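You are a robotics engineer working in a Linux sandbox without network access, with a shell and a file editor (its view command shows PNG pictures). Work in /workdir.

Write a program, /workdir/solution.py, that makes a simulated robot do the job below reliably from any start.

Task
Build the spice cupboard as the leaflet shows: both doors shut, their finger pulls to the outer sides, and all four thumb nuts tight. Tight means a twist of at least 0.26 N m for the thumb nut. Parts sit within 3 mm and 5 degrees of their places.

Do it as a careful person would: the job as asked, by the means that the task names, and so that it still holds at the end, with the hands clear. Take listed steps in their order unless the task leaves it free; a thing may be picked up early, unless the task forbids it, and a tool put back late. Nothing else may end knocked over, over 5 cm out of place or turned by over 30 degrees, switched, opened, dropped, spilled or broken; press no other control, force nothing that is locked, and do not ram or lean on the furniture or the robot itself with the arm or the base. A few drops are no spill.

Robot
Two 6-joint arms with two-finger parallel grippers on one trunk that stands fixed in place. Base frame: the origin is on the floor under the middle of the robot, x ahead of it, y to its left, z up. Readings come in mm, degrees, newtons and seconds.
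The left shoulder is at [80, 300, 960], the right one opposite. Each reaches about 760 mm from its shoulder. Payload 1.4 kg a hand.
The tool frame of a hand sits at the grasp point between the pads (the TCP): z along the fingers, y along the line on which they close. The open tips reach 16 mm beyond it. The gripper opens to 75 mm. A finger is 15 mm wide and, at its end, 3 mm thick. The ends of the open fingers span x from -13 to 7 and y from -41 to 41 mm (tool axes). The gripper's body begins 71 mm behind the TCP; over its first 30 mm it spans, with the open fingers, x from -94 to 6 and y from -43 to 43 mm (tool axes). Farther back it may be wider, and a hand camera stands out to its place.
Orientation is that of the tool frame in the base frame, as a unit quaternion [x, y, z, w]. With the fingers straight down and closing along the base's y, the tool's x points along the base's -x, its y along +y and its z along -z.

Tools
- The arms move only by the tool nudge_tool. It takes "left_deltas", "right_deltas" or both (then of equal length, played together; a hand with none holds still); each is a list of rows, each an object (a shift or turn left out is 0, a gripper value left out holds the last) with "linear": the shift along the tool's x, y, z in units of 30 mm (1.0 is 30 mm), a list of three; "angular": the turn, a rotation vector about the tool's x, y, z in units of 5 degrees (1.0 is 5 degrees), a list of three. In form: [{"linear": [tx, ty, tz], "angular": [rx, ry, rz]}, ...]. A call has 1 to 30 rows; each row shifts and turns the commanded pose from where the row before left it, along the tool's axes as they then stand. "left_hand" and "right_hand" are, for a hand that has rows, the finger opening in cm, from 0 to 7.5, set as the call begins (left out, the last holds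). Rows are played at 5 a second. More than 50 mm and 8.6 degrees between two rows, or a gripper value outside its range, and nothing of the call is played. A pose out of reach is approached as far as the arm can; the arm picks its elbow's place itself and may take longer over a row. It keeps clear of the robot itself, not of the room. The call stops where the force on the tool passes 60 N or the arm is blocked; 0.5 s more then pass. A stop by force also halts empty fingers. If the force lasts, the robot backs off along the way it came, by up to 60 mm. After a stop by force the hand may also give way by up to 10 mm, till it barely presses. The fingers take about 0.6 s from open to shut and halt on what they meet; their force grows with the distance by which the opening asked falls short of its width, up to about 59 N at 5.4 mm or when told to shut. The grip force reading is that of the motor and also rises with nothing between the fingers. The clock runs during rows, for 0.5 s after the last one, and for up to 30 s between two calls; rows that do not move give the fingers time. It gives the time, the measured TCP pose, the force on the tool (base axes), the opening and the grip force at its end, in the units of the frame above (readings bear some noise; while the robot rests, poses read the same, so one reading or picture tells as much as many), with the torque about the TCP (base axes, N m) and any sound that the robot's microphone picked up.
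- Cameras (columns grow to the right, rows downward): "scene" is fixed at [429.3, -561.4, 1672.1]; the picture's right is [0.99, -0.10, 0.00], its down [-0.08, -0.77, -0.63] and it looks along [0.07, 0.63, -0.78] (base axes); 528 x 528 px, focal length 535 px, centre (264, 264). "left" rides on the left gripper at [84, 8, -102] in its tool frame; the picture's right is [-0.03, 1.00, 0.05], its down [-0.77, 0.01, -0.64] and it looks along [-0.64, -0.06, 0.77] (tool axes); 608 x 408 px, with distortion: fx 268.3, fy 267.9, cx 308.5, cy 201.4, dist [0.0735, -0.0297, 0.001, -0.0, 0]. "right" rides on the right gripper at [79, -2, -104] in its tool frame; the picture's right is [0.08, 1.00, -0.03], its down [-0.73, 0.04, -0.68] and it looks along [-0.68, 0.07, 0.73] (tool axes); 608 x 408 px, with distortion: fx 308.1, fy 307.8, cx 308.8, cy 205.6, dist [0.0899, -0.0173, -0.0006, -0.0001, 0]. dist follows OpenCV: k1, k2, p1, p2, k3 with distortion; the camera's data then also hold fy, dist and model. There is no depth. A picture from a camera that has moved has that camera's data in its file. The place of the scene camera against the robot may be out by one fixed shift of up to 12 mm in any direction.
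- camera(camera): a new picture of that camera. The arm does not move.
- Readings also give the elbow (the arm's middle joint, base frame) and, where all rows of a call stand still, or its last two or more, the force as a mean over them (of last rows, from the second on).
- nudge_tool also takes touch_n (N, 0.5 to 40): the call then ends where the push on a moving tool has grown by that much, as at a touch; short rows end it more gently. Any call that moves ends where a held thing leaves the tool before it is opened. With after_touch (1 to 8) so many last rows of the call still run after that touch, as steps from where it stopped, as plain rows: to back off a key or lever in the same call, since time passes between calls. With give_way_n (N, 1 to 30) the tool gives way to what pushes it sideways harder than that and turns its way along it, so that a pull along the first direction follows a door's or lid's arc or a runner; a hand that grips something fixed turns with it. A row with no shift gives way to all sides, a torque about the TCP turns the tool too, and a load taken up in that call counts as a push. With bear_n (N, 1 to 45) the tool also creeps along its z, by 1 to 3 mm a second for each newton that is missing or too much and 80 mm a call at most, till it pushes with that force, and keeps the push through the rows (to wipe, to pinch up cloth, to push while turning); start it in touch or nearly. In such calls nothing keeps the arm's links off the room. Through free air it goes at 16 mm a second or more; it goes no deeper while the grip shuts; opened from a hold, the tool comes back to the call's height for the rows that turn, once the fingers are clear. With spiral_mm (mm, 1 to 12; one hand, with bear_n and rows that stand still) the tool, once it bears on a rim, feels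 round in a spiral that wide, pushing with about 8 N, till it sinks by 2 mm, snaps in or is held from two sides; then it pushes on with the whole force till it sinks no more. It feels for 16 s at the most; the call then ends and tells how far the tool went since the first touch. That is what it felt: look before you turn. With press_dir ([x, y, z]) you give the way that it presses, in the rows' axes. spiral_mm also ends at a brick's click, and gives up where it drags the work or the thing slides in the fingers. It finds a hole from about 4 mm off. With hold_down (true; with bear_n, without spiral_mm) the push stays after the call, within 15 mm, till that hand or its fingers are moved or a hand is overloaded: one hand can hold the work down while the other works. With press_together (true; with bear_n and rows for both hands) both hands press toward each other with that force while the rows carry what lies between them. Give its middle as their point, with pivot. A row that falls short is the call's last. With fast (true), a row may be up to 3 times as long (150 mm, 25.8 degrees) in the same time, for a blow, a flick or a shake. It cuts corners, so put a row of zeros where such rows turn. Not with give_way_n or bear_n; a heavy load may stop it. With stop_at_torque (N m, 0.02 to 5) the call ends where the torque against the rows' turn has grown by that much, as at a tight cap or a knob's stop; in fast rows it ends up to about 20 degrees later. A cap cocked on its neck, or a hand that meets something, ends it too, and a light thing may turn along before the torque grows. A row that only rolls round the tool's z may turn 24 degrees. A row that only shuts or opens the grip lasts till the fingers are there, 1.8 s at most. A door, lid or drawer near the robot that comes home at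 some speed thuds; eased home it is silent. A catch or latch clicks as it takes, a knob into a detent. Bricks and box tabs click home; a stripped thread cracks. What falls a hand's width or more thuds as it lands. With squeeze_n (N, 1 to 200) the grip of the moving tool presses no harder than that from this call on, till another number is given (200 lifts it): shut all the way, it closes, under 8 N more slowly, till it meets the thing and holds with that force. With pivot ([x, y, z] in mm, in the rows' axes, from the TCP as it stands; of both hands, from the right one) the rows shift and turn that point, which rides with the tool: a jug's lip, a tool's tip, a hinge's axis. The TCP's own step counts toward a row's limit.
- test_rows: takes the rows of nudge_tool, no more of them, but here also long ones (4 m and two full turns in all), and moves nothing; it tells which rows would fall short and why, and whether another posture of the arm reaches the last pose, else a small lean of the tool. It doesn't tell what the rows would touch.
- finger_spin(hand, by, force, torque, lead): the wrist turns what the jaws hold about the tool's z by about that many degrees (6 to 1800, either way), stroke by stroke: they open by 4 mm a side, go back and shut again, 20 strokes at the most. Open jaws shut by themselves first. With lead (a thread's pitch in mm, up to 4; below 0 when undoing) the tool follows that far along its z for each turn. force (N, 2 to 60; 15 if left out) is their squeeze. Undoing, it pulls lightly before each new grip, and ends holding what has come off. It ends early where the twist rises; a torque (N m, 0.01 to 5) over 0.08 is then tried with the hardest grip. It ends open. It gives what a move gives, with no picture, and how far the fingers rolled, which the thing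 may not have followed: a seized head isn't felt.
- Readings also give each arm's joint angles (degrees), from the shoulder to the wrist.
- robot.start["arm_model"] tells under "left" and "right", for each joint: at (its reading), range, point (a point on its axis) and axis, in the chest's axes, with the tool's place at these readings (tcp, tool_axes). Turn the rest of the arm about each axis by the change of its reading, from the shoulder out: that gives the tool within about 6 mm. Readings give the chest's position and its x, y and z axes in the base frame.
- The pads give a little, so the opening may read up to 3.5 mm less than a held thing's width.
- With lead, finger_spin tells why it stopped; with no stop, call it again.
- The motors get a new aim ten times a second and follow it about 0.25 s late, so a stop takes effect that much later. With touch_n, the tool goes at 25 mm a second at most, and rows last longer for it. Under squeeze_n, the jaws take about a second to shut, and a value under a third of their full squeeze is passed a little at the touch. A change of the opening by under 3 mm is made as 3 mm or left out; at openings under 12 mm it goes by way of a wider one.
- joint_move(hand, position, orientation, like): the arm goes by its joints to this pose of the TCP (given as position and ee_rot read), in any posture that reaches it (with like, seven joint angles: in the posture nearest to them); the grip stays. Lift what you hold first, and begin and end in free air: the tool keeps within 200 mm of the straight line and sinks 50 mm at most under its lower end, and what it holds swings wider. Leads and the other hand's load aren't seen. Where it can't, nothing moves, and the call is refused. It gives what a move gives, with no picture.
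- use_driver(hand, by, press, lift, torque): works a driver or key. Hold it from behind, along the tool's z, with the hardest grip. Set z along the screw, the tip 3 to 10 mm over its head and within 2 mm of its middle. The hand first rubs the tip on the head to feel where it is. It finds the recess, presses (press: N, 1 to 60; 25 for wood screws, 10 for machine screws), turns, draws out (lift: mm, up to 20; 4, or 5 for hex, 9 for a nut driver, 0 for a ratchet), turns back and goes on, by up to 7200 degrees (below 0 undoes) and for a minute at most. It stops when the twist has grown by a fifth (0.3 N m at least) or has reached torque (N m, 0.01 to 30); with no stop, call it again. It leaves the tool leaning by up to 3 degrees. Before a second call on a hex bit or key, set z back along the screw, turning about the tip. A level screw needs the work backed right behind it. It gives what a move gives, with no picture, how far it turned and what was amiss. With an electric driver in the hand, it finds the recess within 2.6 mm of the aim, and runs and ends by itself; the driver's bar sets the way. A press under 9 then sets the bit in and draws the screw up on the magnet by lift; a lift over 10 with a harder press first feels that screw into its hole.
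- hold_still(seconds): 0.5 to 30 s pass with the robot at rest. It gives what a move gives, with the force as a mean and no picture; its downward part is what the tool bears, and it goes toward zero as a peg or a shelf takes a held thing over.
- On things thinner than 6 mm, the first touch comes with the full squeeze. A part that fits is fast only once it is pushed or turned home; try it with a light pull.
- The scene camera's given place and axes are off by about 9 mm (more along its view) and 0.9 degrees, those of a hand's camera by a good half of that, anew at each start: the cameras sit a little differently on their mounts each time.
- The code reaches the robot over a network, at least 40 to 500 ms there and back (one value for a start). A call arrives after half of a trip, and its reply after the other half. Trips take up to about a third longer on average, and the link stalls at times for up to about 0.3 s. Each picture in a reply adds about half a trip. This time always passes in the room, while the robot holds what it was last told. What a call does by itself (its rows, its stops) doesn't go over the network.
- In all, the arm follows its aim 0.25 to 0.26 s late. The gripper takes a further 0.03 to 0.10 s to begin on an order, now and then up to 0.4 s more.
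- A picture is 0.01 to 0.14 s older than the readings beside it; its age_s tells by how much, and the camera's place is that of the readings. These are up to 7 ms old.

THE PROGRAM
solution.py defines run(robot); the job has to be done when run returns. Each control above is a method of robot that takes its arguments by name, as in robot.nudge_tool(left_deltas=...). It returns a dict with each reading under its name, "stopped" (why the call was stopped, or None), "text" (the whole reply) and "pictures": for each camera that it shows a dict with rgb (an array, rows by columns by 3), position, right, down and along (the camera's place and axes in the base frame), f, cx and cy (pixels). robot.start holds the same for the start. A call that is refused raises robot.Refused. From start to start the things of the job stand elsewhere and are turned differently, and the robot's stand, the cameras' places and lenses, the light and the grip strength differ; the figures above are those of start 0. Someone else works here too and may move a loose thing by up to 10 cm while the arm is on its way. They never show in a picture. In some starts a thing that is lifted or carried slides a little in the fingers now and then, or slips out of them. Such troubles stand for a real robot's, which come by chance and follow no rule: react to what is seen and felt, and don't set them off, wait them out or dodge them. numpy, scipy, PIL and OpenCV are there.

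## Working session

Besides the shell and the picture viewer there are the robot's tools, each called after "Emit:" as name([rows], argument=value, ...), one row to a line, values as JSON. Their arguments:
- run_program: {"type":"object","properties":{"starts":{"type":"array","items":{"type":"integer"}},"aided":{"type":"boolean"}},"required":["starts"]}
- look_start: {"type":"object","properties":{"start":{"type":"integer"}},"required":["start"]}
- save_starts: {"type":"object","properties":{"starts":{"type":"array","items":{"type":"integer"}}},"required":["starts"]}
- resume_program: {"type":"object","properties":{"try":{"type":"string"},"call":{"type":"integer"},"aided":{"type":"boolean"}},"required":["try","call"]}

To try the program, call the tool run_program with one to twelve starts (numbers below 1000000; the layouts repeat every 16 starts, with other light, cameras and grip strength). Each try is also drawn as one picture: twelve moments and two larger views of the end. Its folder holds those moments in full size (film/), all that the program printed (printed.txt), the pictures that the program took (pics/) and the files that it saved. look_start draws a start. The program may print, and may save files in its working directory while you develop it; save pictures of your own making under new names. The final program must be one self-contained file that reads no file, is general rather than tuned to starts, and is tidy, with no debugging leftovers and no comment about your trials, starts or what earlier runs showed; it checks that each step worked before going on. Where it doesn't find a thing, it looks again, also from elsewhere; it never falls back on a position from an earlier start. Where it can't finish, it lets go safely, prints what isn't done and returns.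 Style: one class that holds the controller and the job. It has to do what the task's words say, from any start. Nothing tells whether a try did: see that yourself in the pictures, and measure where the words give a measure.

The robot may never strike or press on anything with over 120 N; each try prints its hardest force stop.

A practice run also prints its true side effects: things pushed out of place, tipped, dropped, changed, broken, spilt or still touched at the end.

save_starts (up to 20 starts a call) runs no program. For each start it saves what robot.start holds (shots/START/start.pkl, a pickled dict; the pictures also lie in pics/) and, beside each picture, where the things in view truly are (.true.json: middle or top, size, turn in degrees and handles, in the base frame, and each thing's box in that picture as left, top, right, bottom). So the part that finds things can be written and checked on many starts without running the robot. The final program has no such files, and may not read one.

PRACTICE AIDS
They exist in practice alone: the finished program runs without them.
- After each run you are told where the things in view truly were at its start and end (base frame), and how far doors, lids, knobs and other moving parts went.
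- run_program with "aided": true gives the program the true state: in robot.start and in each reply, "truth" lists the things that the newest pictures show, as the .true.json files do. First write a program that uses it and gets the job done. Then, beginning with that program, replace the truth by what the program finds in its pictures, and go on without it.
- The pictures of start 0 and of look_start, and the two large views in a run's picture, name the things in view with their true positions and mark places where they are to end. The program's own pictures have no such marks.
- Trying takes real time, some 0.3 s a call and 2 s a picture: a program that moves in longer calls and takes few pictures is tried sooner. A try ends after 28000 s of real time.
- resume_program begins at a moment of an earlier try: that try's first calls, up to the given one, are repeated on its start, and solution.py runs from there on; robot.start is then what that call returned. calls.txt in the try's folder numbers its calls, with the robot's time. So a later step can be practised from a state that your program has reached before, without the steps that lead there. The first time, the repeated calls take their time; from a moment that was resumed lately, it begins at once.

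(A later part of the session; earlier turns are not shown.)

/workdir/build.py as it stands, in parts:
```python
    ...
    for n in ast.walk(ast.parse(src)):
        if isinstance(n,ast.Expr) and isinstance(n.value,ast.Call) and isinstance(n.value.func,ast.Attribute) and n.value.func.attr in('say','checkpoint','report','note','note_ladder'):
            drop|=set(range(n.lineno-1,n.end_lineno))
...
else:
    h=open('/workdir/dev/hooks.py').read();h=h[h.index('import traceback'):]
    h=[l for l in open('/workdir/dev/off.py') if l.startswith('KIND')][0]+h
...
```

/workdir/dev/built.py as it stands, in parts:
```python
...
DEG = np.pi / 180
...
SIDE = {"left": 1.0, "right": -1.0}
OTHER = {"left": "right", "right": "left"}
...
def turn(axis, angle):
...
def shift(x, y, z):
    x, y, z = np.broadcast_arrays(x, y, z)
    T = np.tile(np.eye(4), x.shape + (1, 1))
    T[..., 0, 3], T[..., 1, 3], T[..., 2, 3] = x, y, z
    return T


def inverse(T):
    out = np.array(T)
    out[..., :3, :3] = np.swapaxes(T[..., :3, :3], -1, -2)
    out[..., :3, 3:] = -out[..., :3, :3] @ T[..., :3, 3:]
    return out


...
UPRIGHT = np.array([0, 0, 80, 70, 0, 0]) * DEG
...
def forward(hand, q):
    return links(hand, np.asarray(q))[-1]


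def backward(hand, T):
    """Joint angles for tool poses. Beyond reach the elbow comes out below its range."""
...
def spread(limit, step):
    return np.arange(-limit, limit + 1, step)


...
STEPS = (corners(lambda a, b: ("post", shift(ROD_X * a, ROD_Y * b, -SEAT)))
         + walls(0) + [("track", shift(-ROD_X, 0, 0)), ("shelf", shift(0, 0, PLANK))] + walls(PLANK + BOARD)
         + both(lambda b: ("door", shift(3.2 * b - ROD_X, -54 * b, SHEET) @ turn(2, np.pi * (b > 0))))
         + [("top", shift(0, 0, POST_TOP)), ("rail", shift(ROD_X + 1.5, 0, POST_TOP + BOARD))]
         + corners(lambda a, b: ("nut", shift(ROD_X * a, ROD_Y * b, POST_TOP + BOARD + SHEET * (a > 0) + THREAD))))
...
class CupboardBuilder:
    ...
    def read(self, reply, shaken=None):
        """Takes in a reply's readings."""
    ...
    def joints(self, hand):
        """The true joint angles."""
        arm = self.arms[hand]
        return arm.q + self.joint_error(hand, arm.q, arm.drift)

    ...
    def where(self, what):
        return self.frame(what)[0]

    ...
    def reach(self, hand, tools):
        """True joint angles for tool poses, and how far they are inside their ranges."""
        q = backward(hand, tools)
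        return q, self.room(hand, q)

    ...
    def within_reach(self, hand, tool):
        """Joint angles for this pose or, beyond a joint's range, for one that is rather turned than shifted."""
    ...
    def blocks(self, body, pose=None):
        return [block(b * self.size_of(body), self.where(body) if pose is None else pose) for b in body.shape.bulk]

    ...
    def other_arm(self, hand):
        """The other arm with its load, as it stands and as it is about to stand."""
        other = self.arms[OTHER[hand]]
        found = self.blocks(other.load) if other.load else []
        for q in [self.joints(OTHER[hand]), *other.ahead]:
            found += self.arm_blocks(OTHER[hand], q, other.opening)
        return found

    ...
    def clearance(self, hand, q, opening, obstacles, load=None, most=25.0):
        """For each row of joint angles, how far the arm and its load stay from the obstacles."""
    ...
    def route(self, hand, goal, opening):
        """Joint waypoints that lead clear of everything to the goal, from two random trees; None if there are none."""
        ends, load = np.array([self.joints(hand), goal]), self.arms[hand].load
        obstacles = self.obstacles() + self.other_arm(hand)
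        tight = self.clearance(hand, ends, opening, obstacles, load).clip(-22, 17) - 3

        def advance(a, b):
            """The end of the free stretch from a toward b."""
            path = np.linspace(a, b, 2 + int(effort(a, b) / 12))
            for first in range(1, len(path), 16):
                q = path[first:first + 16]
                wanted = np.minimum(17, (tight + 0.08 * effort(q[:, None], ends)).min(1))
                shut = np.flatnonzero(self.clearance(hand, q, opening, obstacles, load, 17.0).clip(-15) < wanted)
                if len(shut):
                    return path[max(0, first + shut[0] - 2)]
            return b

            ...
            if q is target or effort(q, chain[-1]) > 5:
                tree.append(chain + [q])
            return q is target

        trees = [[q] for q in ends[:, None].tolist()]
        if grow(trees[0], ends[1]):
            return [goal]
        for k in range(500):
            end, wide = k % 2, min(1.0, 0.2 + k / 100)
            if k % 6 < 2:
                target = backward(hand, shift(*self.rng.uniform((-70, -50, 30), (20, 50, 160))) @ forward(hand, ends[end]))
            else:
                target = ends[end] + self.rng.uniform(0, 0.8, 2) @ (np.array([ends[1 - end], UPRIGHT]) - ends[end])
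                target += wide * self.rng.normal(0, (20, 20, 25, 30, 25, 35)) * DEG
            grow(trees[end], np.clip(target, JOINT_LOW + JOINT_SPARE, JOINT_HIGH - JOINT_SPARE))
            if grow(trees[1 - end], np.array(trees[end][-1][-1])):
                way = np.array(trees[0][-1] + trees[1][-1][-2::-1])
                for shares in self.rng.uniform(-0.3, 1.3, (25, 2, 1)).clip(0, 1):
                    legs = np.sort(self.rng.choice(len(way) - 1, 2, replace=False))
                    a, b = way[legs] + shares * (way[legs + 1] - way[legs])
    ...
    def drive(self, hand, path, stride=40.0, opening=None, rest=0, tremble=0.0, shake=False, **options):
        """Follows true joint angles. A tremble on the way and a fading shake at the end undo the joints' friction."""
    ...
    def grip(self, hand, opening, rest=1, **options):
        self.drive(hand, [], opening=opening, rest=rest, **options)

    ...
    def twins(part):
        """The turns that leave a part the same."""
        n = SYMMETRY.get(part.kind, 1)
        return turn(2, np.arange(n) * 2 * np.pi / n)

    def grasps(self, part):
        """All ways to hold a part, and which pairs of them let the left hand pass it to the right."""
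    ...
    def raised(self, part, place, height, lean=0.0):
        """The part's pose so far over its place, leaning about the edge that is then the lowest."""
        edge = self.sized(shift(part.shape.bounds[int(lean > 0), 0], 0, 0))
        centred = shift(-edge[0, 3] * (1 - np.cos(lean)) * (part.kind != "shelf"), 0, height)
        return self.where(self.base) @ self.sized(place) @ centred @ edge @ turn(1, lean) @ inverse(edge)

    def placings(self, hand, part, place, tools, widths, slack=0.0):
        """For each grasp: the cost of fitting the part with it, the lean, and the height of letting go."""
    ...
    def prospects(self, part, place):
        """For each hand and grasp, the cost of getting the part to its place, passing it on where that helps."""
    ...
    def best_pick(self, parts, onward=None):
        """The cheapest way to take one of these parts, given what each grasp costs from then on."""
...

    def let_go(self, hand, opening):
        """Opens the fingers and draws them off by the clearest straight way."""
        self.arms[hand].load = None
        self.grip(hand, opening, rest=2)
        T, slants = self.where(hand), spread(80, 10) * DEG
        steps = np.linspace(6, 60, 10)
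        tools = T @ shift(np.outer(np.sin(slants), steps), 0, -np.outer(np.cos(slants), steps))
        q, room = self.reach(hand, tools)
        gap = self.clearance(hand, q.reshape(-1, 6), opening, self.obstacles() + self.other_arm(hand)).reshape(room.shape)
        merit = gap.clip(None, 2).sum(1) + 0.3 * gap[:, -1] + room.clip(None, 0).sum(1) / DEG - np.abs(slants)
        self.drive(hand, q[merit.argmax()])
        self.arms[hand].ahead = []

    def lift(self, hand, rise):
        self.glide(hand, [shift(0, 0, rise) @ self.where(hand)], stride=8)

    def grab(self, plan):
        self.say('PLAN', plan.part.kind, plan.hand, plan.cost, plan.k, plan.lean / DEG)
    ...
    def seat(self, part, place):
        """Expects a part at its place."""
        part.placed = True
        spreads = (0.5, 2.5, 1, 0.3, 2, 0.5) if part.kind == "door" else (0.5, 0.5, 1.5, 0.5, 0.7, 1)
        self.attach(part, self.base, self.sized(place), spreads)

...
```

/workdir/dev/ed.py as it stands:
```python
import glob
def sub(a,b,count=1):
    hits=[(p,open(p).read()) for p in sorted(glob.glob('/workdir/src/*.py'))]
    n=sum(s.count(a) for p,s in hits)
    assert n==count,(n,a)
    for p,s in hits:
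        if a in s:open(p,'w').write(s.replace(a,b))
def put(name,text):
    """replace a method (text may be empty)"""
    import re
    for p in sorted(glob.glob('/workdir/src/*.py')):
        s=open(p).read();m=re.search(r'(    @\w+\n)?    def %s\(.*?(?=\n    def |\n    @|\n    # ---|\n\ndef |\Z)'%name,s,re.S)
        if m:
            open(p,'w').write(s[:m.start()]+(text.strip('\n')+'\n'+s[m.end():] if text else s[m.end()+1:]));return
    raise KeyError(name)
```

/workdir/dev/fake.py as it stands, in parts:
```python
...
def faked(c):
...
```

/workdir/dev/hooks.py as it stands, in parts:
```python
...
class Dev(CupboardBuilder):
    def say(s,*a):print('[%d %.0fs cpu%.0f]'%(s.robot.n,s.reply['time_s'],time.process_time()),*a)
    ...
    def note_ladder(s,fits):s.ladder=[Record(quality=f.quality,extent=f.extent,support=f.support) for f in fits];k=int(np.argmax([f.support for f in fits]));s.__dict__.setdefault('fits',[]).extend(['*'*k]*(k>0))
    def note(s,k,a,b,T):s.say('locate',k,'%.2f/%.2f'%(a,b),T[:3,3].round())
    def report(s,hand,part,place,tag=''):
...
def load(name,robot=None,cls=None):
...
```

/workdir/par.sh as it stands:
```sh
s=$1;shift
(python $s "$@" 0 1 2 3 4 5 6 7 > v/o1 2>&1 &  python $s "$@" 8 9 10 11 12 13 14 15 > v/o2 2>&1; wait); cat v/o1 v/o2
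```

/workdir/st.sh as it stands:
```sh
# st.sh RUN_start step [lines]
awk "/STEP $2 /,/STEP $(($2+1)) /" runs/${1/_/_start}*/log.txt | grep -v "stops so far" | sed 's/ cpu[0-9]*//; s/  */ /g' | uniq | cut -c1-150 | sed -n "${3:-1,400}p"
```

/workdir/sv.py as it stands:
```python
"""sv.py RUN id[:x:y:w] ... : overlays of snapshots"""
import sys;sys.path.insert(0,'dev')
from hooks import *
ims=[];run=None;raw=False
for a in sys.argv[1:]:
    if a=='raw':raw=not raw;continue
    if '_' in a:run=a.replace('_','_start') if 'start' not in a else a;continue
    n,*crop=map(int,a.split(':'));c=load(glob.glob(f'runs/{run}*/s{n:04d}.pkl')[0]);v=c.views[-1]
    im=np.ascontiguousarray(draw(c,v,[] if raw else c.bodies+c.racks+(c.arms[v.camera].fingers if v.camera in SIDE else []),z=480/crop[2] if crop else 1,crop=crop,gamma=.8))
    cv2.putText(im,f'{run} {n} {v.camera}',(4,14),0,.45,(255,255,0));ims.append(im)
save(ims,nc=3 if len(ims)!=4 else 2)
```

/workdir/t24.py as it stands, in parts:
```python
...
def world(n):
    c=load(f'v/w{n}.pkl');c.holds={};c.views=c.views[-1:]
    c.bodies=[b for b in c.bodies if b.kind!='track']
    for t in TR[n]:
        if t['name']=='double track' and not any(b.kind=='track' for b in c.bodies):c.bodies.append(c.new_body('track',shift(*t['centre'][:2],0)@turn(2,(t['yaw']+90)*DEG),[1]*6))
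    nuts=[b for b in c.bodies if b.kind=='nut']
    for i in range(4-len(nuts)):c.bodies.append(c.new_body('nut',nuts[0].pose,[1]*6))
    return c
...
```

```bash
cd /workdir && sh st.sh 022_116 9 | grep -v "^ \|settle\|WIDER" | sed -n 8,62p | cut -c1-150; python sv.py raw 022_116 $(grep "look" runs/022_start116/log.txt | awk '{print substr($1,2)}' | awk '$1>=470 && $1<=490' | head -6)
```

```text
[433 1099s] look right long plank 0.89/212 0.94/3325 0.84/985
[433 1099s] watch [1.07 1.37 0.45] [0.26 0.39 0.16] moved [1.77 0.54 0.9 ]
[433 1099s] PASS 152 3.288569452649196 2.077074870370296
[435 1104s] look right long plank 0.96/255 0.80/916 1.00/776
[437 1108s] look right long plank 0.93/255 0.81/1167 1.00/723
[440 1116s] look right long plank 0.87/255 0.84/1528 0.97/760
[441 1118s] gripped 58.3 58.9754856914617 [ 0.2 -0. -0.09 0. -0. 0. ]
[443 1122s] WAY right 2.0907259247817525 0.0 40.841621386233165 5.726016682512198
[446 1130s] look right 0.67/1273
[448 1136s] look left long plank 0.81/241 0.82/1285 0.90/379
[448 1136s] watch [3.55 1.08 0.82] [0.29 0.99 0.23] moved [ 1.27 -0.9 -1.13] [-0.11 -0.88 1.5 ]
[450 1140s] look left long plank 0.97/241 0.69/451 * 0.79/217
[450 1140s] watch [0.29 0.99 0.23] [1.09 0.74 0.2 ] moved [0.86 0.44 0.99] [-0.4 0.45 -0.24]
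[452 1144s] look left long plank 0.94/241 0.66/1680 0.86/379
[452 1144s] watch [1.09 0.74 0.2 ] [0.57 0.29 0.15] moved [-0.85 0.62 0.28] [ 0.29 0.6 -1.04]
[455 1152s] look right 0.64/1862
[457 1157s] look left long plank 0.88/241 0.70/1490 0.71/404
[457 1157s] watch [0.6 0.32 0.22] [0.25 0.27 0.15] moved [ 0.09 -0.19 0.31] [-0.1 -0.19 0.01]
[459 1160s] look left long plank 0.81/241 0.65/3123 0.71/234
[459 1160s] watch [0.25 0.27 0.15] [0.19 0.25 0.12] moved [-0.41 0.38 0.17] [-0.13 0.38 0.04]
[461 1167s] REPORT hover long plank [-0.01 -0.31 62.04 0.03 -0.19 0.06] F [-0.3, -0.3, -0.5] open 58.3
[463 1171s] look left long plank 0.85/241 0.71/3010 0.59/289
[463 1171s] REPORT ENTRY 0 3.4 long plank [ 0.86 -0.43 54.43 0.64 -0.58 -0.09] F [0.3, -0.3, -0.1] open 58.3
[466 1177s] look right 0.65/1877
[467 1177s] look left long plank 0.87/241 0.70/3138 * 0.76/333
[467 1177s] REPORT hover long plank [-0.22 -0.15 62.16 0.02 -0.15 0.04] F [0.0, -0.5, -1.7] open 58.3
[469 1182s] look left long plank 0.85/241 0.72/3024 0.78/312
[469 1182s] REPORT ENTRY 1 3.6 long plank [ 0.32 -1.7 54.37 0.58 -0.36 -0. ] F [4.9, 3.8, -2.7] open 58.3
[472 1188s] look right 0.66/1851
[474 1192s] look left long plank 0.99/241 0.71/1616 0.84/248
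[474 1192s] watch [0.27 0.75 0.19] [0.24 0.29 0.12] moved [-0.02 -0.68 0.29] [-0.1 -0.68 0.47]
[474 1192s] REPORT hover long plank [ 0.76 -0.52 62.38 -0.19 0.21 0.02] F [1.3, 0.5, -0.3] open 58.3
[475 1197s] REPORT ENTRY 2 1.8 long plank [ 1.63 -0.69 55.11 1.16 -0.97 -0.16] F [-0.2, -0.3, 0.6] open 58.3
[478 1202s] look right 0.66/1904
[479 1202s] look left long plank 0.99/241 0.75/1633 0.85/270
[479 1202s] REPORT hover long plank [-0.5 -1.05 62.44 -0.03 0.02 -0.09] F [0.2, 0.5, -1.1] open 58.3
[481 1207s] look left long plank 0.99/241 0.76/1617 0.85/280
[481 1207s] REPORT ENTRY 3 5.5 long plank [-0.71 -1.18 52.52 0.55 -0.15 0. ] F [0.5, 0.3, -1.5] open 58.3
[482 1212s] ASTRAY 1.1609938148695202
[482 1212s] HEIGHT 46.052454665503255 40.841621386233165
[482 1212s] NOTE feel 5
[484 1225s] HEIGHT 42.61654795979504 40.841621386233165
[484 1225s] REPORT down long plank [ 0.48 -1.6 41.22 0.75 -0.18 -0.14] F [1.2, 2.2, -1.4] open 58.3
[488 1230s] look left long plank 0.99/241 0.44/1602X 0.49/342
[489 1230s] look right long plank 1.00/252 0.15/2847X 0.00/776X
[489 1230s] REPORT SEAT False 1.99 long plank [0. 0. 0. 0. 0. 0.] F [0.6, -0.1, 0.0] open 5.3
[491 1236s] look left long plank 0.96/241 0.20/2716X 0.68/424
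[491 1236s] watch [1.99 0.62 0.88] [0.56 0.62 0.86] moved [-2.84 0.02 -0.91] [-1.02 0.02 -0.76]
[493 1242s] look right long plank 0.87/212 0.50/4015 0.44/503X
[493 1242s] watch [1.99 0.62 0.88] [1.99 0.62 0.88] moved [-0. -0. 0.] [-0. 0. 0.]
[493 1242s] REPORT SEAT False 1.99 long plank [-0. 0. 0. 0. 0. 0.] F [-1.1, -0.1, -0.9] open 5.3
[495 1244s] look left long plank 1.00/241 0.36/3521X 0.39/299X
[495 1244s] watch [1.99 0.62 0.88] [1.99 0.62 0.88] moved [ 0. 0. -0.] [ 0. -0. -0.]
[497 1247s] look right long plank 0.93/212 0.37/4986X 0.69/245
[497 1247s] watch [1.99 0.62 0.88] [0.63 0.49 0.59] moved [-2.71 0.04 0.3 ] [0.15 0.06 0.5 ]
```

View /workdir/v/a.png

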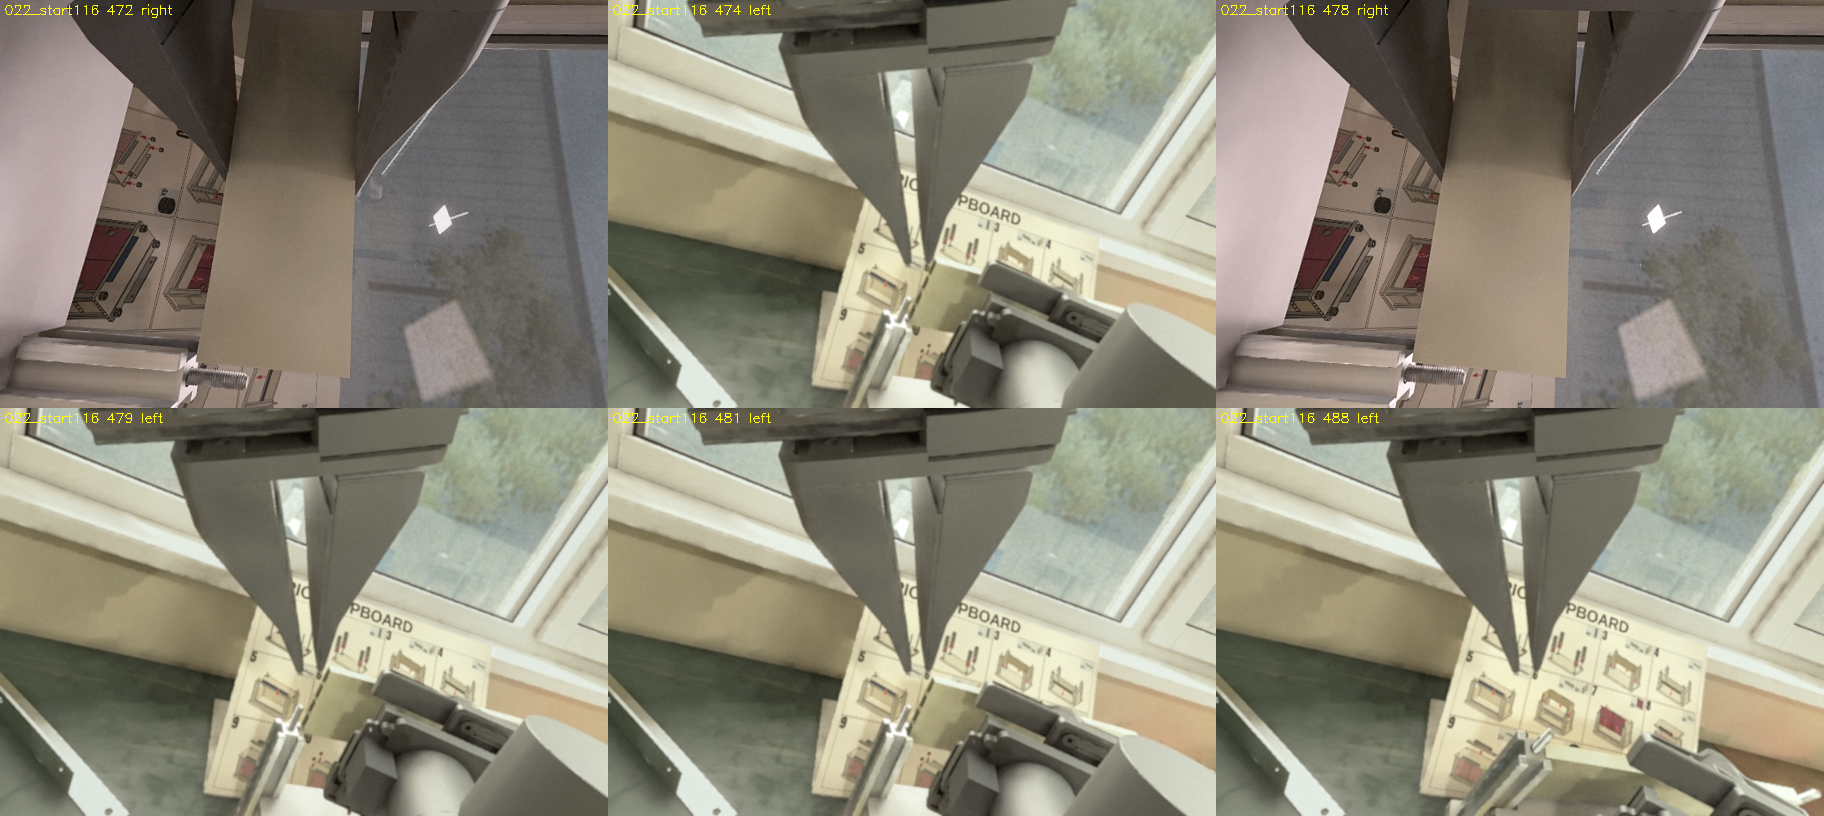

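```bash
cd /workdir && python sv.py raw 022_116 489 491 493 495 497 499; cat t39.py; python t39.py 022_116 481 493 right; sed -n 484,488p runs/022_start116/calls.txt | cut -c1-300
```

```text
"""t39.py RUN_start a b : arm states in snapshots"""
import sys;sys.path.insert(0,'dev')
from replay import *
run=sys.argv[1].replace('_','_start');a,b=map(int,sys.argv[2:4])
for f in sorted(glob.glob(f'runs/{run}*/s0*.pkl')+glob.glob(f'runs/{run}*/s1*.pkl')):
    n=int(f[-8:-4])
    if a<=n<=b:
        d=raw(f);c=object.__new__(Dev);vars(c).update(d)
        for h in sys.argv[4:] or SIDE:
            A=c.arms[h];print(n,d['views'][-1].camera[0],h,'read',A.q/DEG,'cmd-read',(backward(h,A.command)-A.q)/DEG,'err',c.joint_error(h,A.q)/DEG,d['reply'][h+'_ft_force'],A.opening)
481 l right read [ 40.03  68.12  73.91 -51.1  -60.07  88.78] cmd-read [-0.07  0.26 -0.06 -0.44 -0.26  0.48] err [-0.29 -0.79  2.89 -4.07  1.41  1.42] [0.5, 0.3, -1.5] 58.3
488 l right read [ 43.09  62.57  89.77 -62.54 -61.7   86.67] cmd-read [ 1.28  0.03  0.69  0.84 -2.77  1.37] err [-0.3  -0.45  2.35 -4.05  1.38  1.63] [7.2, 2.3, -2.2] 66.2
489 r right read [ 43.1   62.61  89.7  -62.23 -61.72  86.6 ] cmd-read [ 1.27 -0.01  0.76  0.53 -2.75  1.44] err [-0.3  -0.45  2.35 -4.06  1.39  1.65] [7.2, 2.3, -2.2] 66.2
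491 l right read [ 43.09  62.59  89.78 -62.54 -61.7   86.66] cmd-read [ 1.28  0.01  0.68  0.84 -2.77  1.38] err [-0.3  -0.45  2.34 -4.05  1.38  1.65] [6.7, 2.2, -1.3] 66.2
493 r right read [25.14 44.73 48.39 65.12  6.59 96.17] cmd-read [-0.05  0.03  0.08 -0.14  0.18  0.04] err [-0.23 -2.14  3.82 -2.62  0.75 -0.06] [-8.2, -3.4, -2.7] 6.0
484 1224.9 s nudge_tool
485 1225.9 s nudge_tool
486 1227.3 s nudge_tool
487 1230.1 s nudge_tool
488 1230.4 s cameraTraceback (most recent call last):
  File "/workdir/sv.py", line 8, in <module>
    n,*crop=map(int,a.split(':'));c=load(glob.glob(f'runs/{run}*/s{n:04d}.pkl')[0]);v=c.views[-1]
                                         ~~~~~~~~~~~~~~~~~~~~~~~~~~~~~~~~~~~~~~^^^
IndexError: list index out of range
```

View /workdir/v/a.png

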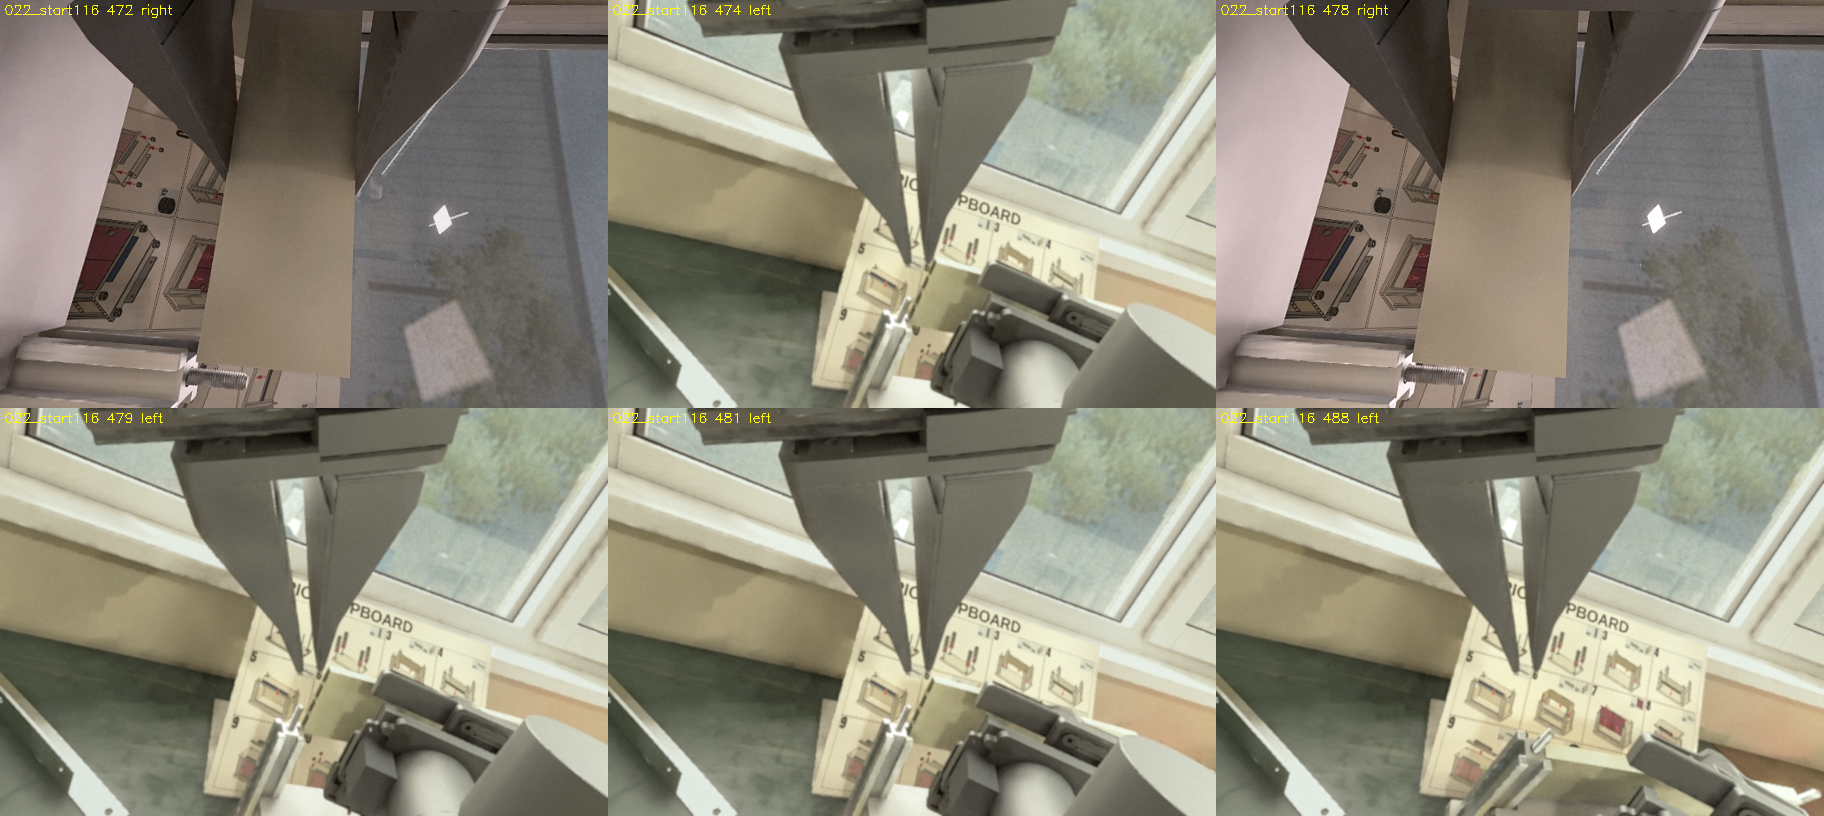

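```bash
cd /workdir && sh st.sh 022_115 7 | grep -v "^ \|settle\|WIDER" | tail -16 | cut -c1-150; python t39.py 022_115 368 380; cat > t66.py <<'E'
import sys;sys.path.insert(0,'dev')
from hooks import *
c=load(sorted(glob.glob('runs/022_start115/c0*.pkl'))[-1]);h='left';q=c.joints(h)[None]
for b in c.bodies+c.racks:
    g=c.clearance(h,q,c.arms[h].opening,c.blocks(b))[0]
    if g<25:print(b.kind,g)
print('other',c.clearance(h,q,20,c.other_arm(h)),len(c.arms['right'].ahead),inverse(c.where(c.base))@c.where(h))
E
python t66.py;python sv.py 022_115 377 378 022_116 489
```

```text
[364 916s] watch [0.58 0.29 0.17] [0.36 0.23 0.15] moved [ 0.06 -0.36 -0.38] [ 0.22 -0.36 -0.93]
[367 927s] REPORT hover track [ -0.15 -0.19 129.38 0.06 -0.16 0.01] F [0.6, -0.3, -0.2] open 14.4
[369 931s] look right track 1.00/266 0.75/5201 0.83/437
[369 931s] REPORT ENTRY 0 7.4 track [ -0.21 -1.2 118.68 -0.1 -0.4 -0.3 ] F [0.7, -0.3, -0.7] open 14.4
[371 940s] ASTRAY 1.7320269356626645
[371 940s] HEIGHT 8.501608622601406 4.0
[371 940s] NOTE feel 5
[373 953s] HEIGHT 4.864645380148157 4.0
[373 953s] REPORT down track [-0.84 -0.62 4.74 0.07 -0.11 -0.12] F [0.8, 0.0, -0.6] open 14.4
[377 958s] look left track 1.00/178 0.78/4320 0.84/724
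[378 958s] look right track 1.00/266 0.74/4583 0.96/1278
[378 958s] REPORT SEAT True 0.42 track [-0.5 0.07 -0.51 -0.16 -0.03 -0.01] F [-1.1, -0.3, -1.2] open 22.4
[378 958s] MISFIT track 0.252912814215151
[378 958s] TRUTH track (array([-0.37, -1.66, 0.8 ]), -89.0, 0)
[378 958s] CHECKPOINT done
[378 958s] STEP 8 shelf
369 r left read [-29.6   44.4   74.    32.39 -40.39 -47.89] cmd-read [-0.    0.07 -0.02  0.06 -0.25  0.08] err [-0.29 -2.61  4.55 -4.44  0.23  0.02] [0.7, -0.3, -0.7] 14.4
369 r right read [10.19 22.07 92.42 44.89 37.42 -9.2 ] cmd-read [ 0.01 -0.15  0.07  0.02 -0.   -0.03] err [-0.03 -2.85  3.63 -3.75  0.87  0.46] [-1.8, 0.6, 0.1] 5.7
377 l left read [-28.88  48.23  80.87  22.64 -40.44 -48.36] cmd-read [ 0.21 -0.38 -0.01  0.19 -0.25 -0.2 ] err [-0.21 -2.33  4.32 -4.45  0.15  0.04] [-1.1, -0.3, -1.2] 22.4
377 l right read [10.21 22.07 92.41 44.92 37.4  -9.22] cmd-read [-0.02 -0.15  0.09 -0.02  0.02 -0.01] err [-0.02 -2.85  3.61 -3.73  0.87  0.46] [-1.2, -0.5, 0.2] 5.7
378 r left read [-28.88  48.23  80.87  22.64 -40.44 -48.36] cmd-read [ 0.21 -0.38 -0.01  0.19 -0.25 -0.2 ] err [-0.22 -2.33  4.33 -4.46  0.15  0.04] [-1.1, -0.3, -1.2] 22.4
378 r right read [10.19 22.07 92.42 44.89 37.42 -9.2 ] cmd-read [ 0.01 -0.15  0.07  0.02 -0.   -0.03] err [-0.01 -2.84  3.6  -3.74  0.85  0.45] [-1.2, -0.5, 0.2] 5.7
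base 15.093276977539062
short plank 13.712673950195313
short plank 13.640838623046875
post 6.8644264221191404
post 6.904151916503906
other [25.] 0 [[  0.01   1.     0.01 -50.4 ]
 [  0.66   0.    -0.75 -76.39]
 [ -0.75   0.01  -0.66  74.79]
 [  0.     0.     0.     1.  ]]
```

View /workdir/v/a.png

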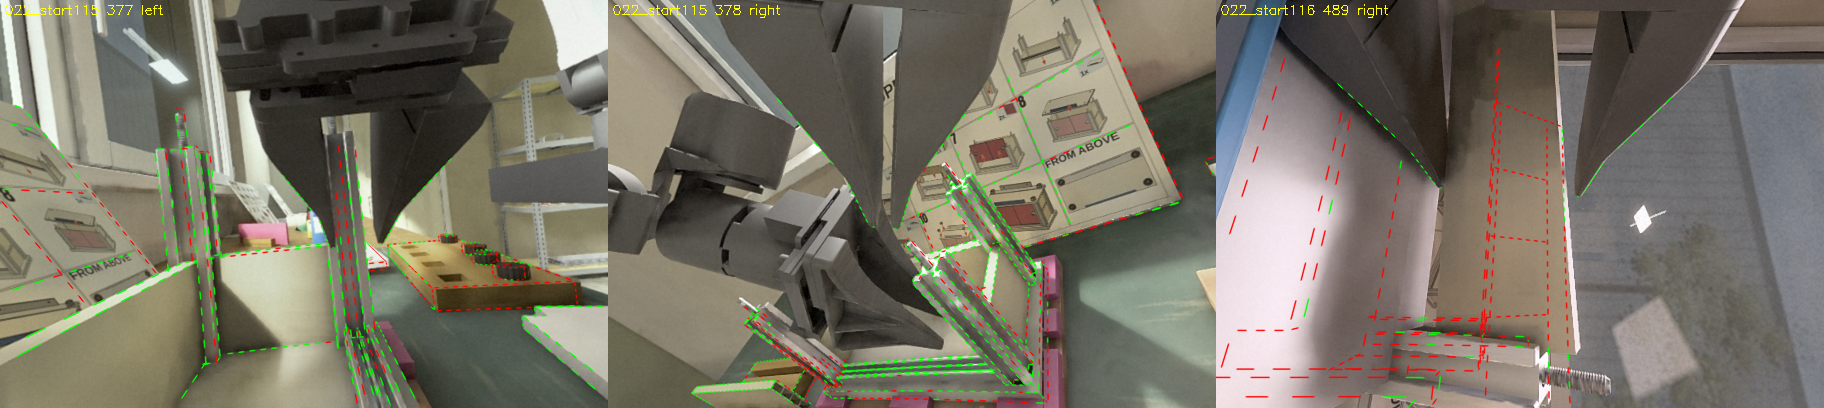

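```bash
cd /workdir && cp -r src src_v6 && cat > e1.py <<'E'
import sys;sys.path.insert(0,'dev')
from ed import *
put('let_go','''
    def let_go(self, hand, opening):
        """Opens the fingers and draws them off by the clearest straight way. Wide open, they may first tip over one finger."""
        self.arms[hand].load = None
        self.grip(hand, opening, rest=2)
        T, steps, obstacles, ways = self.where(hand), np.linspace(6, 60, 10), self.obstacles() + self.other_arm(hand), []
        for tip, slant in itertools.product(spread(18 * (opening > 60), 6) * DEG, spread(80, 10) * DEG):
            finger = shift(0, np.sign(tip) * opening / 2, 0)
            tipped = T @ finger @ turn(0, np.linspace(0, -tip, 5)[1:]) @ inverse(finger)
            q, room = self.reach(hand, np.r_[tipped, tipped[-1] @ shift(steps * np.sin(slant), 0, -steps * np.cos(slant))])
            gap = self.clearance(hand, q, opening, obstacles)
            merit = gap.clip(None, 2).sum() + 0.3 * gap[-1] + room.clip(None, 0).sum() / DEG - abs(slant) - 30 * abs(tip)
            ways.append((merit, q[0 if tip else 4:]))
            self.note_way(merit, tip, slant, gap, room)
        self.drive(hand, max(ways, key=lambda way: way[0])[1])
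        self.arms[hand].ahead = []
''')
sub('''        def advance(a, b):
            """The end of the free stretch from a toward b."""
''','''        def advance(a, b):
            """The end of the free stretch from a toward b. The room asked for grows away from the ends."""
''')
sub('''clip(-22, 17) - 3
''','''clip(-22, 17) - 3
        growth = 0.08
''')
sub('(tight + 0.08 * effort','(tight + growth * effort')
sub('''            end, wide = k % 2, min(1.0, 0.2 + k / 100)
            if k % 6 < 2:
                target = backward(hand, shift(*self.rng.uniform((-70, -50, 30), (20, 50, 160))) @ forward(hand, ends[end]))
''','''            end, wide, growth = k % 2, min(1.0, 0.2 + k / 100), 0.08 / 2 ** (k // 120)
            if k % 6 < 2:
                aside = self.rng.uniform((-90, -60), (30, 60)) * self.rng.uniform(-0.2, 1)
                target = backward(hand, shift(*aside, self.rng.uniform(30, 160)) @ forward(hand, ends[end]))
''')
E
python e1.py; sed -i "s/'note_ladder')/'note_ladder','note_way')/" build.py; python - <<'E'
s=open('/workdir/dev/hooks.py').read()
s=s.replace("    def note(s,","""    def note_way(s,*a):s.__dict__.setdefault('ways',[]).append(a)
    def let_go(s,hand,opening):
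        s.ways=[];super().let_go(hand,opening);m,t,sl,g,r=max(s.ways,key=lambda w:w[0]);g0=max((w for w in s.ways if not w[1]),key=lambda w:w[0])[3];s.ways=[];A=s.arms[hand]
        s.say('LEFT',hand,'tip %.0f slant %.0f gap %.1f (%.1f) end %.0f room %.0f lag %.0f'%(t/DEG,sl/DEG,g.min(),g0.min(),g[-1],r.min()/DEG,np.linalg.norm((A.command-forward(hand,A.q))[:3,3])))
    def note(s,""")
open('/workdir/dev/hooks.py','w').write(s)
E
cat > t67.py <<'E'
"""retreat clearances for the planned final grasps"""
import sys;sys.path.insert(0,'dev')
from fake import *
from t24 import world
for n in map(int,sys.argv[1:]):
    c=faked(world(n));out=[]
    c.other_arm=lambda h:[]
    for i,(kind,place) in enumerate(STEPS):
        parts=[b for b in c.bodies if b.kind==kind and not b.placed];on=c.prospects(parts[0],place);p=c.best_pick(parts,on);part=p.part
        hand,k,g=p.hand,p.k,c.grasps(part);tw=c.twins(part)
        if p.cost==np.inf:hand='left';k=on[hand].argmin()
        for _ in range(6):
            cost,lean,end=c.placings(hand,part,place,tw@g.tools[k],np.full(len(tw),g.width[k]));j=cost.argmin()
            if g.fits[k] and cost[j]+g.cost[k]<on[hand][k]+.01:break
            P=g.pairs;k=np.where((P if hand=='left' else P.T)[k],on[OTHER[hand]],np.inf).argmin();hand=OTHER[hand]
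        c.drive(hand,c.within_reach(hand,c.raised(part,place,end[j],lean[j])@tw[j]@g.tools[k]));c.seat(part,place);log=[];c.say=lambda *a:log.append(a)
        t=time.process_time();c.let_go(hand,g.width[k]+7);w=log[-1][2].split();t=time.process_time()
        r=c.route(hand,UPRIGHT+[.5*SIDE[hand],0,0,0,0,0],g.width[k]+7);t=time.process_time()-t
        if float(w[5])<-1.5 or w[1]!='0' or r is None or t>3:out.append('\n   %d%s %s %s'%(i,kind[:3],' '.join(w[:11]),'NO ROUTE' if r is None else '%.0fs'%t))
    print(n,*out,flush=True)
E
sh par.sh t67.py
```

```text
0 
   4lon tip -6 slant 20 gap -6.2 (-6.0) end 16 room 19 0s 
   5sho tip -18 slant -20 gap -5.6 (-6.0) end 21 room 15 0s 
   9lon tip -6 slant 20 gap -6.5 (-6.0) end 8 room 21 0s 
   10sho tip 0 slant -30 gap -5.8 (-5.8) end 25 room 9 0s 
   15rai tip 0 slant -40 gap -2.5 (-2.5) end 25 room 4 0s 
   16nut tip 0 slant 20 gap -1.8 (-1.8) end 25 room 33 0s 
   19nut tip 0 slant 30 gap -1.7 (-1.7) end 25 room 32 0s
1 
   4lon tip 6 slant 10 gap -6.6 (-6.4) end 16 room 9 0s 
   5sho tip -12 slant -10 gap -6.4 (-6.4) end 25 room -1 0s
2 
   4lon tip -6 slant 20 gap -6.2 (-6.1) end 16 room 20 0s 
   5sho tip -6 slant -40 gap -5.4 (-5.5) end 13 room 15 0s 
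   9lon tip 6 slant 20 gap -6.3 (-6.2) end 7 room 13 0s 
   10sho tip 0 slant -20 gap -5.5 (-5.5) end 25 room 14 0s
3 
   4lon tip -6 slant 0 gap -4.9 (-5.0) end 17 room 15 0s 
   5sho tip -6 slant 0 gap -5.9 (-5.7) end 4 room 2 0s 
   6sho tip -6 slant -10 gap -4.4 (-4.3) end 11 room 10 0s 
   15rai tip 0 slant -20 gap -2.4 (-2.4) end 25 room 15 0s
4 
   4lon tip 6 slant 20 gap -5.9 (-6.0) end 15 room 17 0s 
   7tra tip 0 slant -50 gap -3.2 (-3.2) end 6 room 29 0s 
   9lon tip 12 slant 30 gap -6.3 (-6.0) end 17 room 19 0s 
   10sho tip 0 slant -20 gap -5.2 (-5.2) end 25 room 7 0s 
   15rai tip 0 slant -30 gap -2.5 (-2.5) end 25 room 19 0s 
   16nut tip 0 slant 30 gap -2.3 (-2.3) end 25 room 20 0s 
   17nut tip 0 slant 30 gap -2.1 (-2.1) end 25 room 28 0s
5 
   5sho tip -6 slant -10 gap -6.0 (-6.1) end 25 room 6 0s 
   6sho tip 0 slant -20 gap -4.6 (-4.6) end 4 room 18 0s
6 
   4lon tip -6 slant 20 gap -6.5 (-6.4) end 19 room 14 0s 
   5sho tip -18 slant -20 gap -5.7 (-6.2) end 22 room 15 0s 
   9lon tip -18 slant 20 gap -6.4 (-6.5) end 21 room 17 0s 
   15rai tip 0 slant -10 gap -2.3 (-2.3) end 25 room 14 0s 
   16nut tip 0 slant 30 gap -2.4 (-2.4) end 25 room 29 0s
7 
   4lon tip -6 slant 20 gap -6.3 (-6.3) end 17 room 8 0s 
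   5sho tip -6 slant 0 gap -6.2 (-6.2) end 20 room -0 0s 
   9lon tip -6 slant 10 gap -6.4 (-6.5) end 7 room 18 0s 
   15rai tip 0 slant -50 gap -2.7 (-2.7) end 25 room 5 0s 
   17nut tip 0 slant 20 gap -2.1 (-2.1) end 25 room 30 0s
8 
   4lon tip -6 slant 20 gap -6.0 (-6.0) end 17 room 4 0s 
   16nut tip 0 slant 30 gap -1.9 (-1.9) end 25 room 23 0s
9 
   5sho tip -6 slant -20 gap -5.2 (-5.3) end 25 room 7 0s
10 
   4lon tip -6 slant 10 gap -6.5 (-6.6) end 16 room 4 0s
11 
   4lon tip 0 slant 10 gap -5.9 (-5.9) end 3 room 16 0s 
   9lon tip 0 slant 40 gap -14.1 (-14.1) end 25 room 14 0s 
   10sho tip 0 slant -10 gap -6.2 (-6.2) end 25 room 5 0s 
   15rai tip 0 slant 10 gap -2.8 (-2.8) end 25 room 3 0s 
   17nut tip 0 slant 20 gap -1.8 (-1.8) end 25 room 26 0s 
   19nut tip 0 slant 10 gap -1.7 (-1.7) end 25 room 19 0s
12 
   5sho tip 0 slant -20 gap -5.5 (-5.5) end 11 room 8 0s 
   6sho tip 0 slant -10 gap -4.6 (-4.6) end 3 room 10 0s 
   16nut tip 0 slant 10 gap -1.8 (-1.8) end 25 room 20 0s
13 
   5sho tip 0 slant -30 gap -5.0 (-5.0) end 16 room 6 0s 
   6sho tip -6 slant 10 gap -4.9 (-4.9) end 14 room 7 0s
14 
   10sho tip 0 slant -10 gap -5.5 (-5.5) end 25 room 8 0s 
   19nut tip 0 slant 20 gap -1.8 (-1.8) end 25 room 21 0s
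15 
   5sho tip -18 slant 0 gap -6.4 (-6.0) end 24 room 3 0s 
   6sho tip -12 slant 20 gap -4.9 (-6.0) end -1 room 12 0s 
   7tra tip 0 slant -40 gap -3.0 (-3.0) end 0 room 51 0s 
   17nut tip 0 slant 20 gap -1.8 (-1.8) end 25 room 21 0s
```

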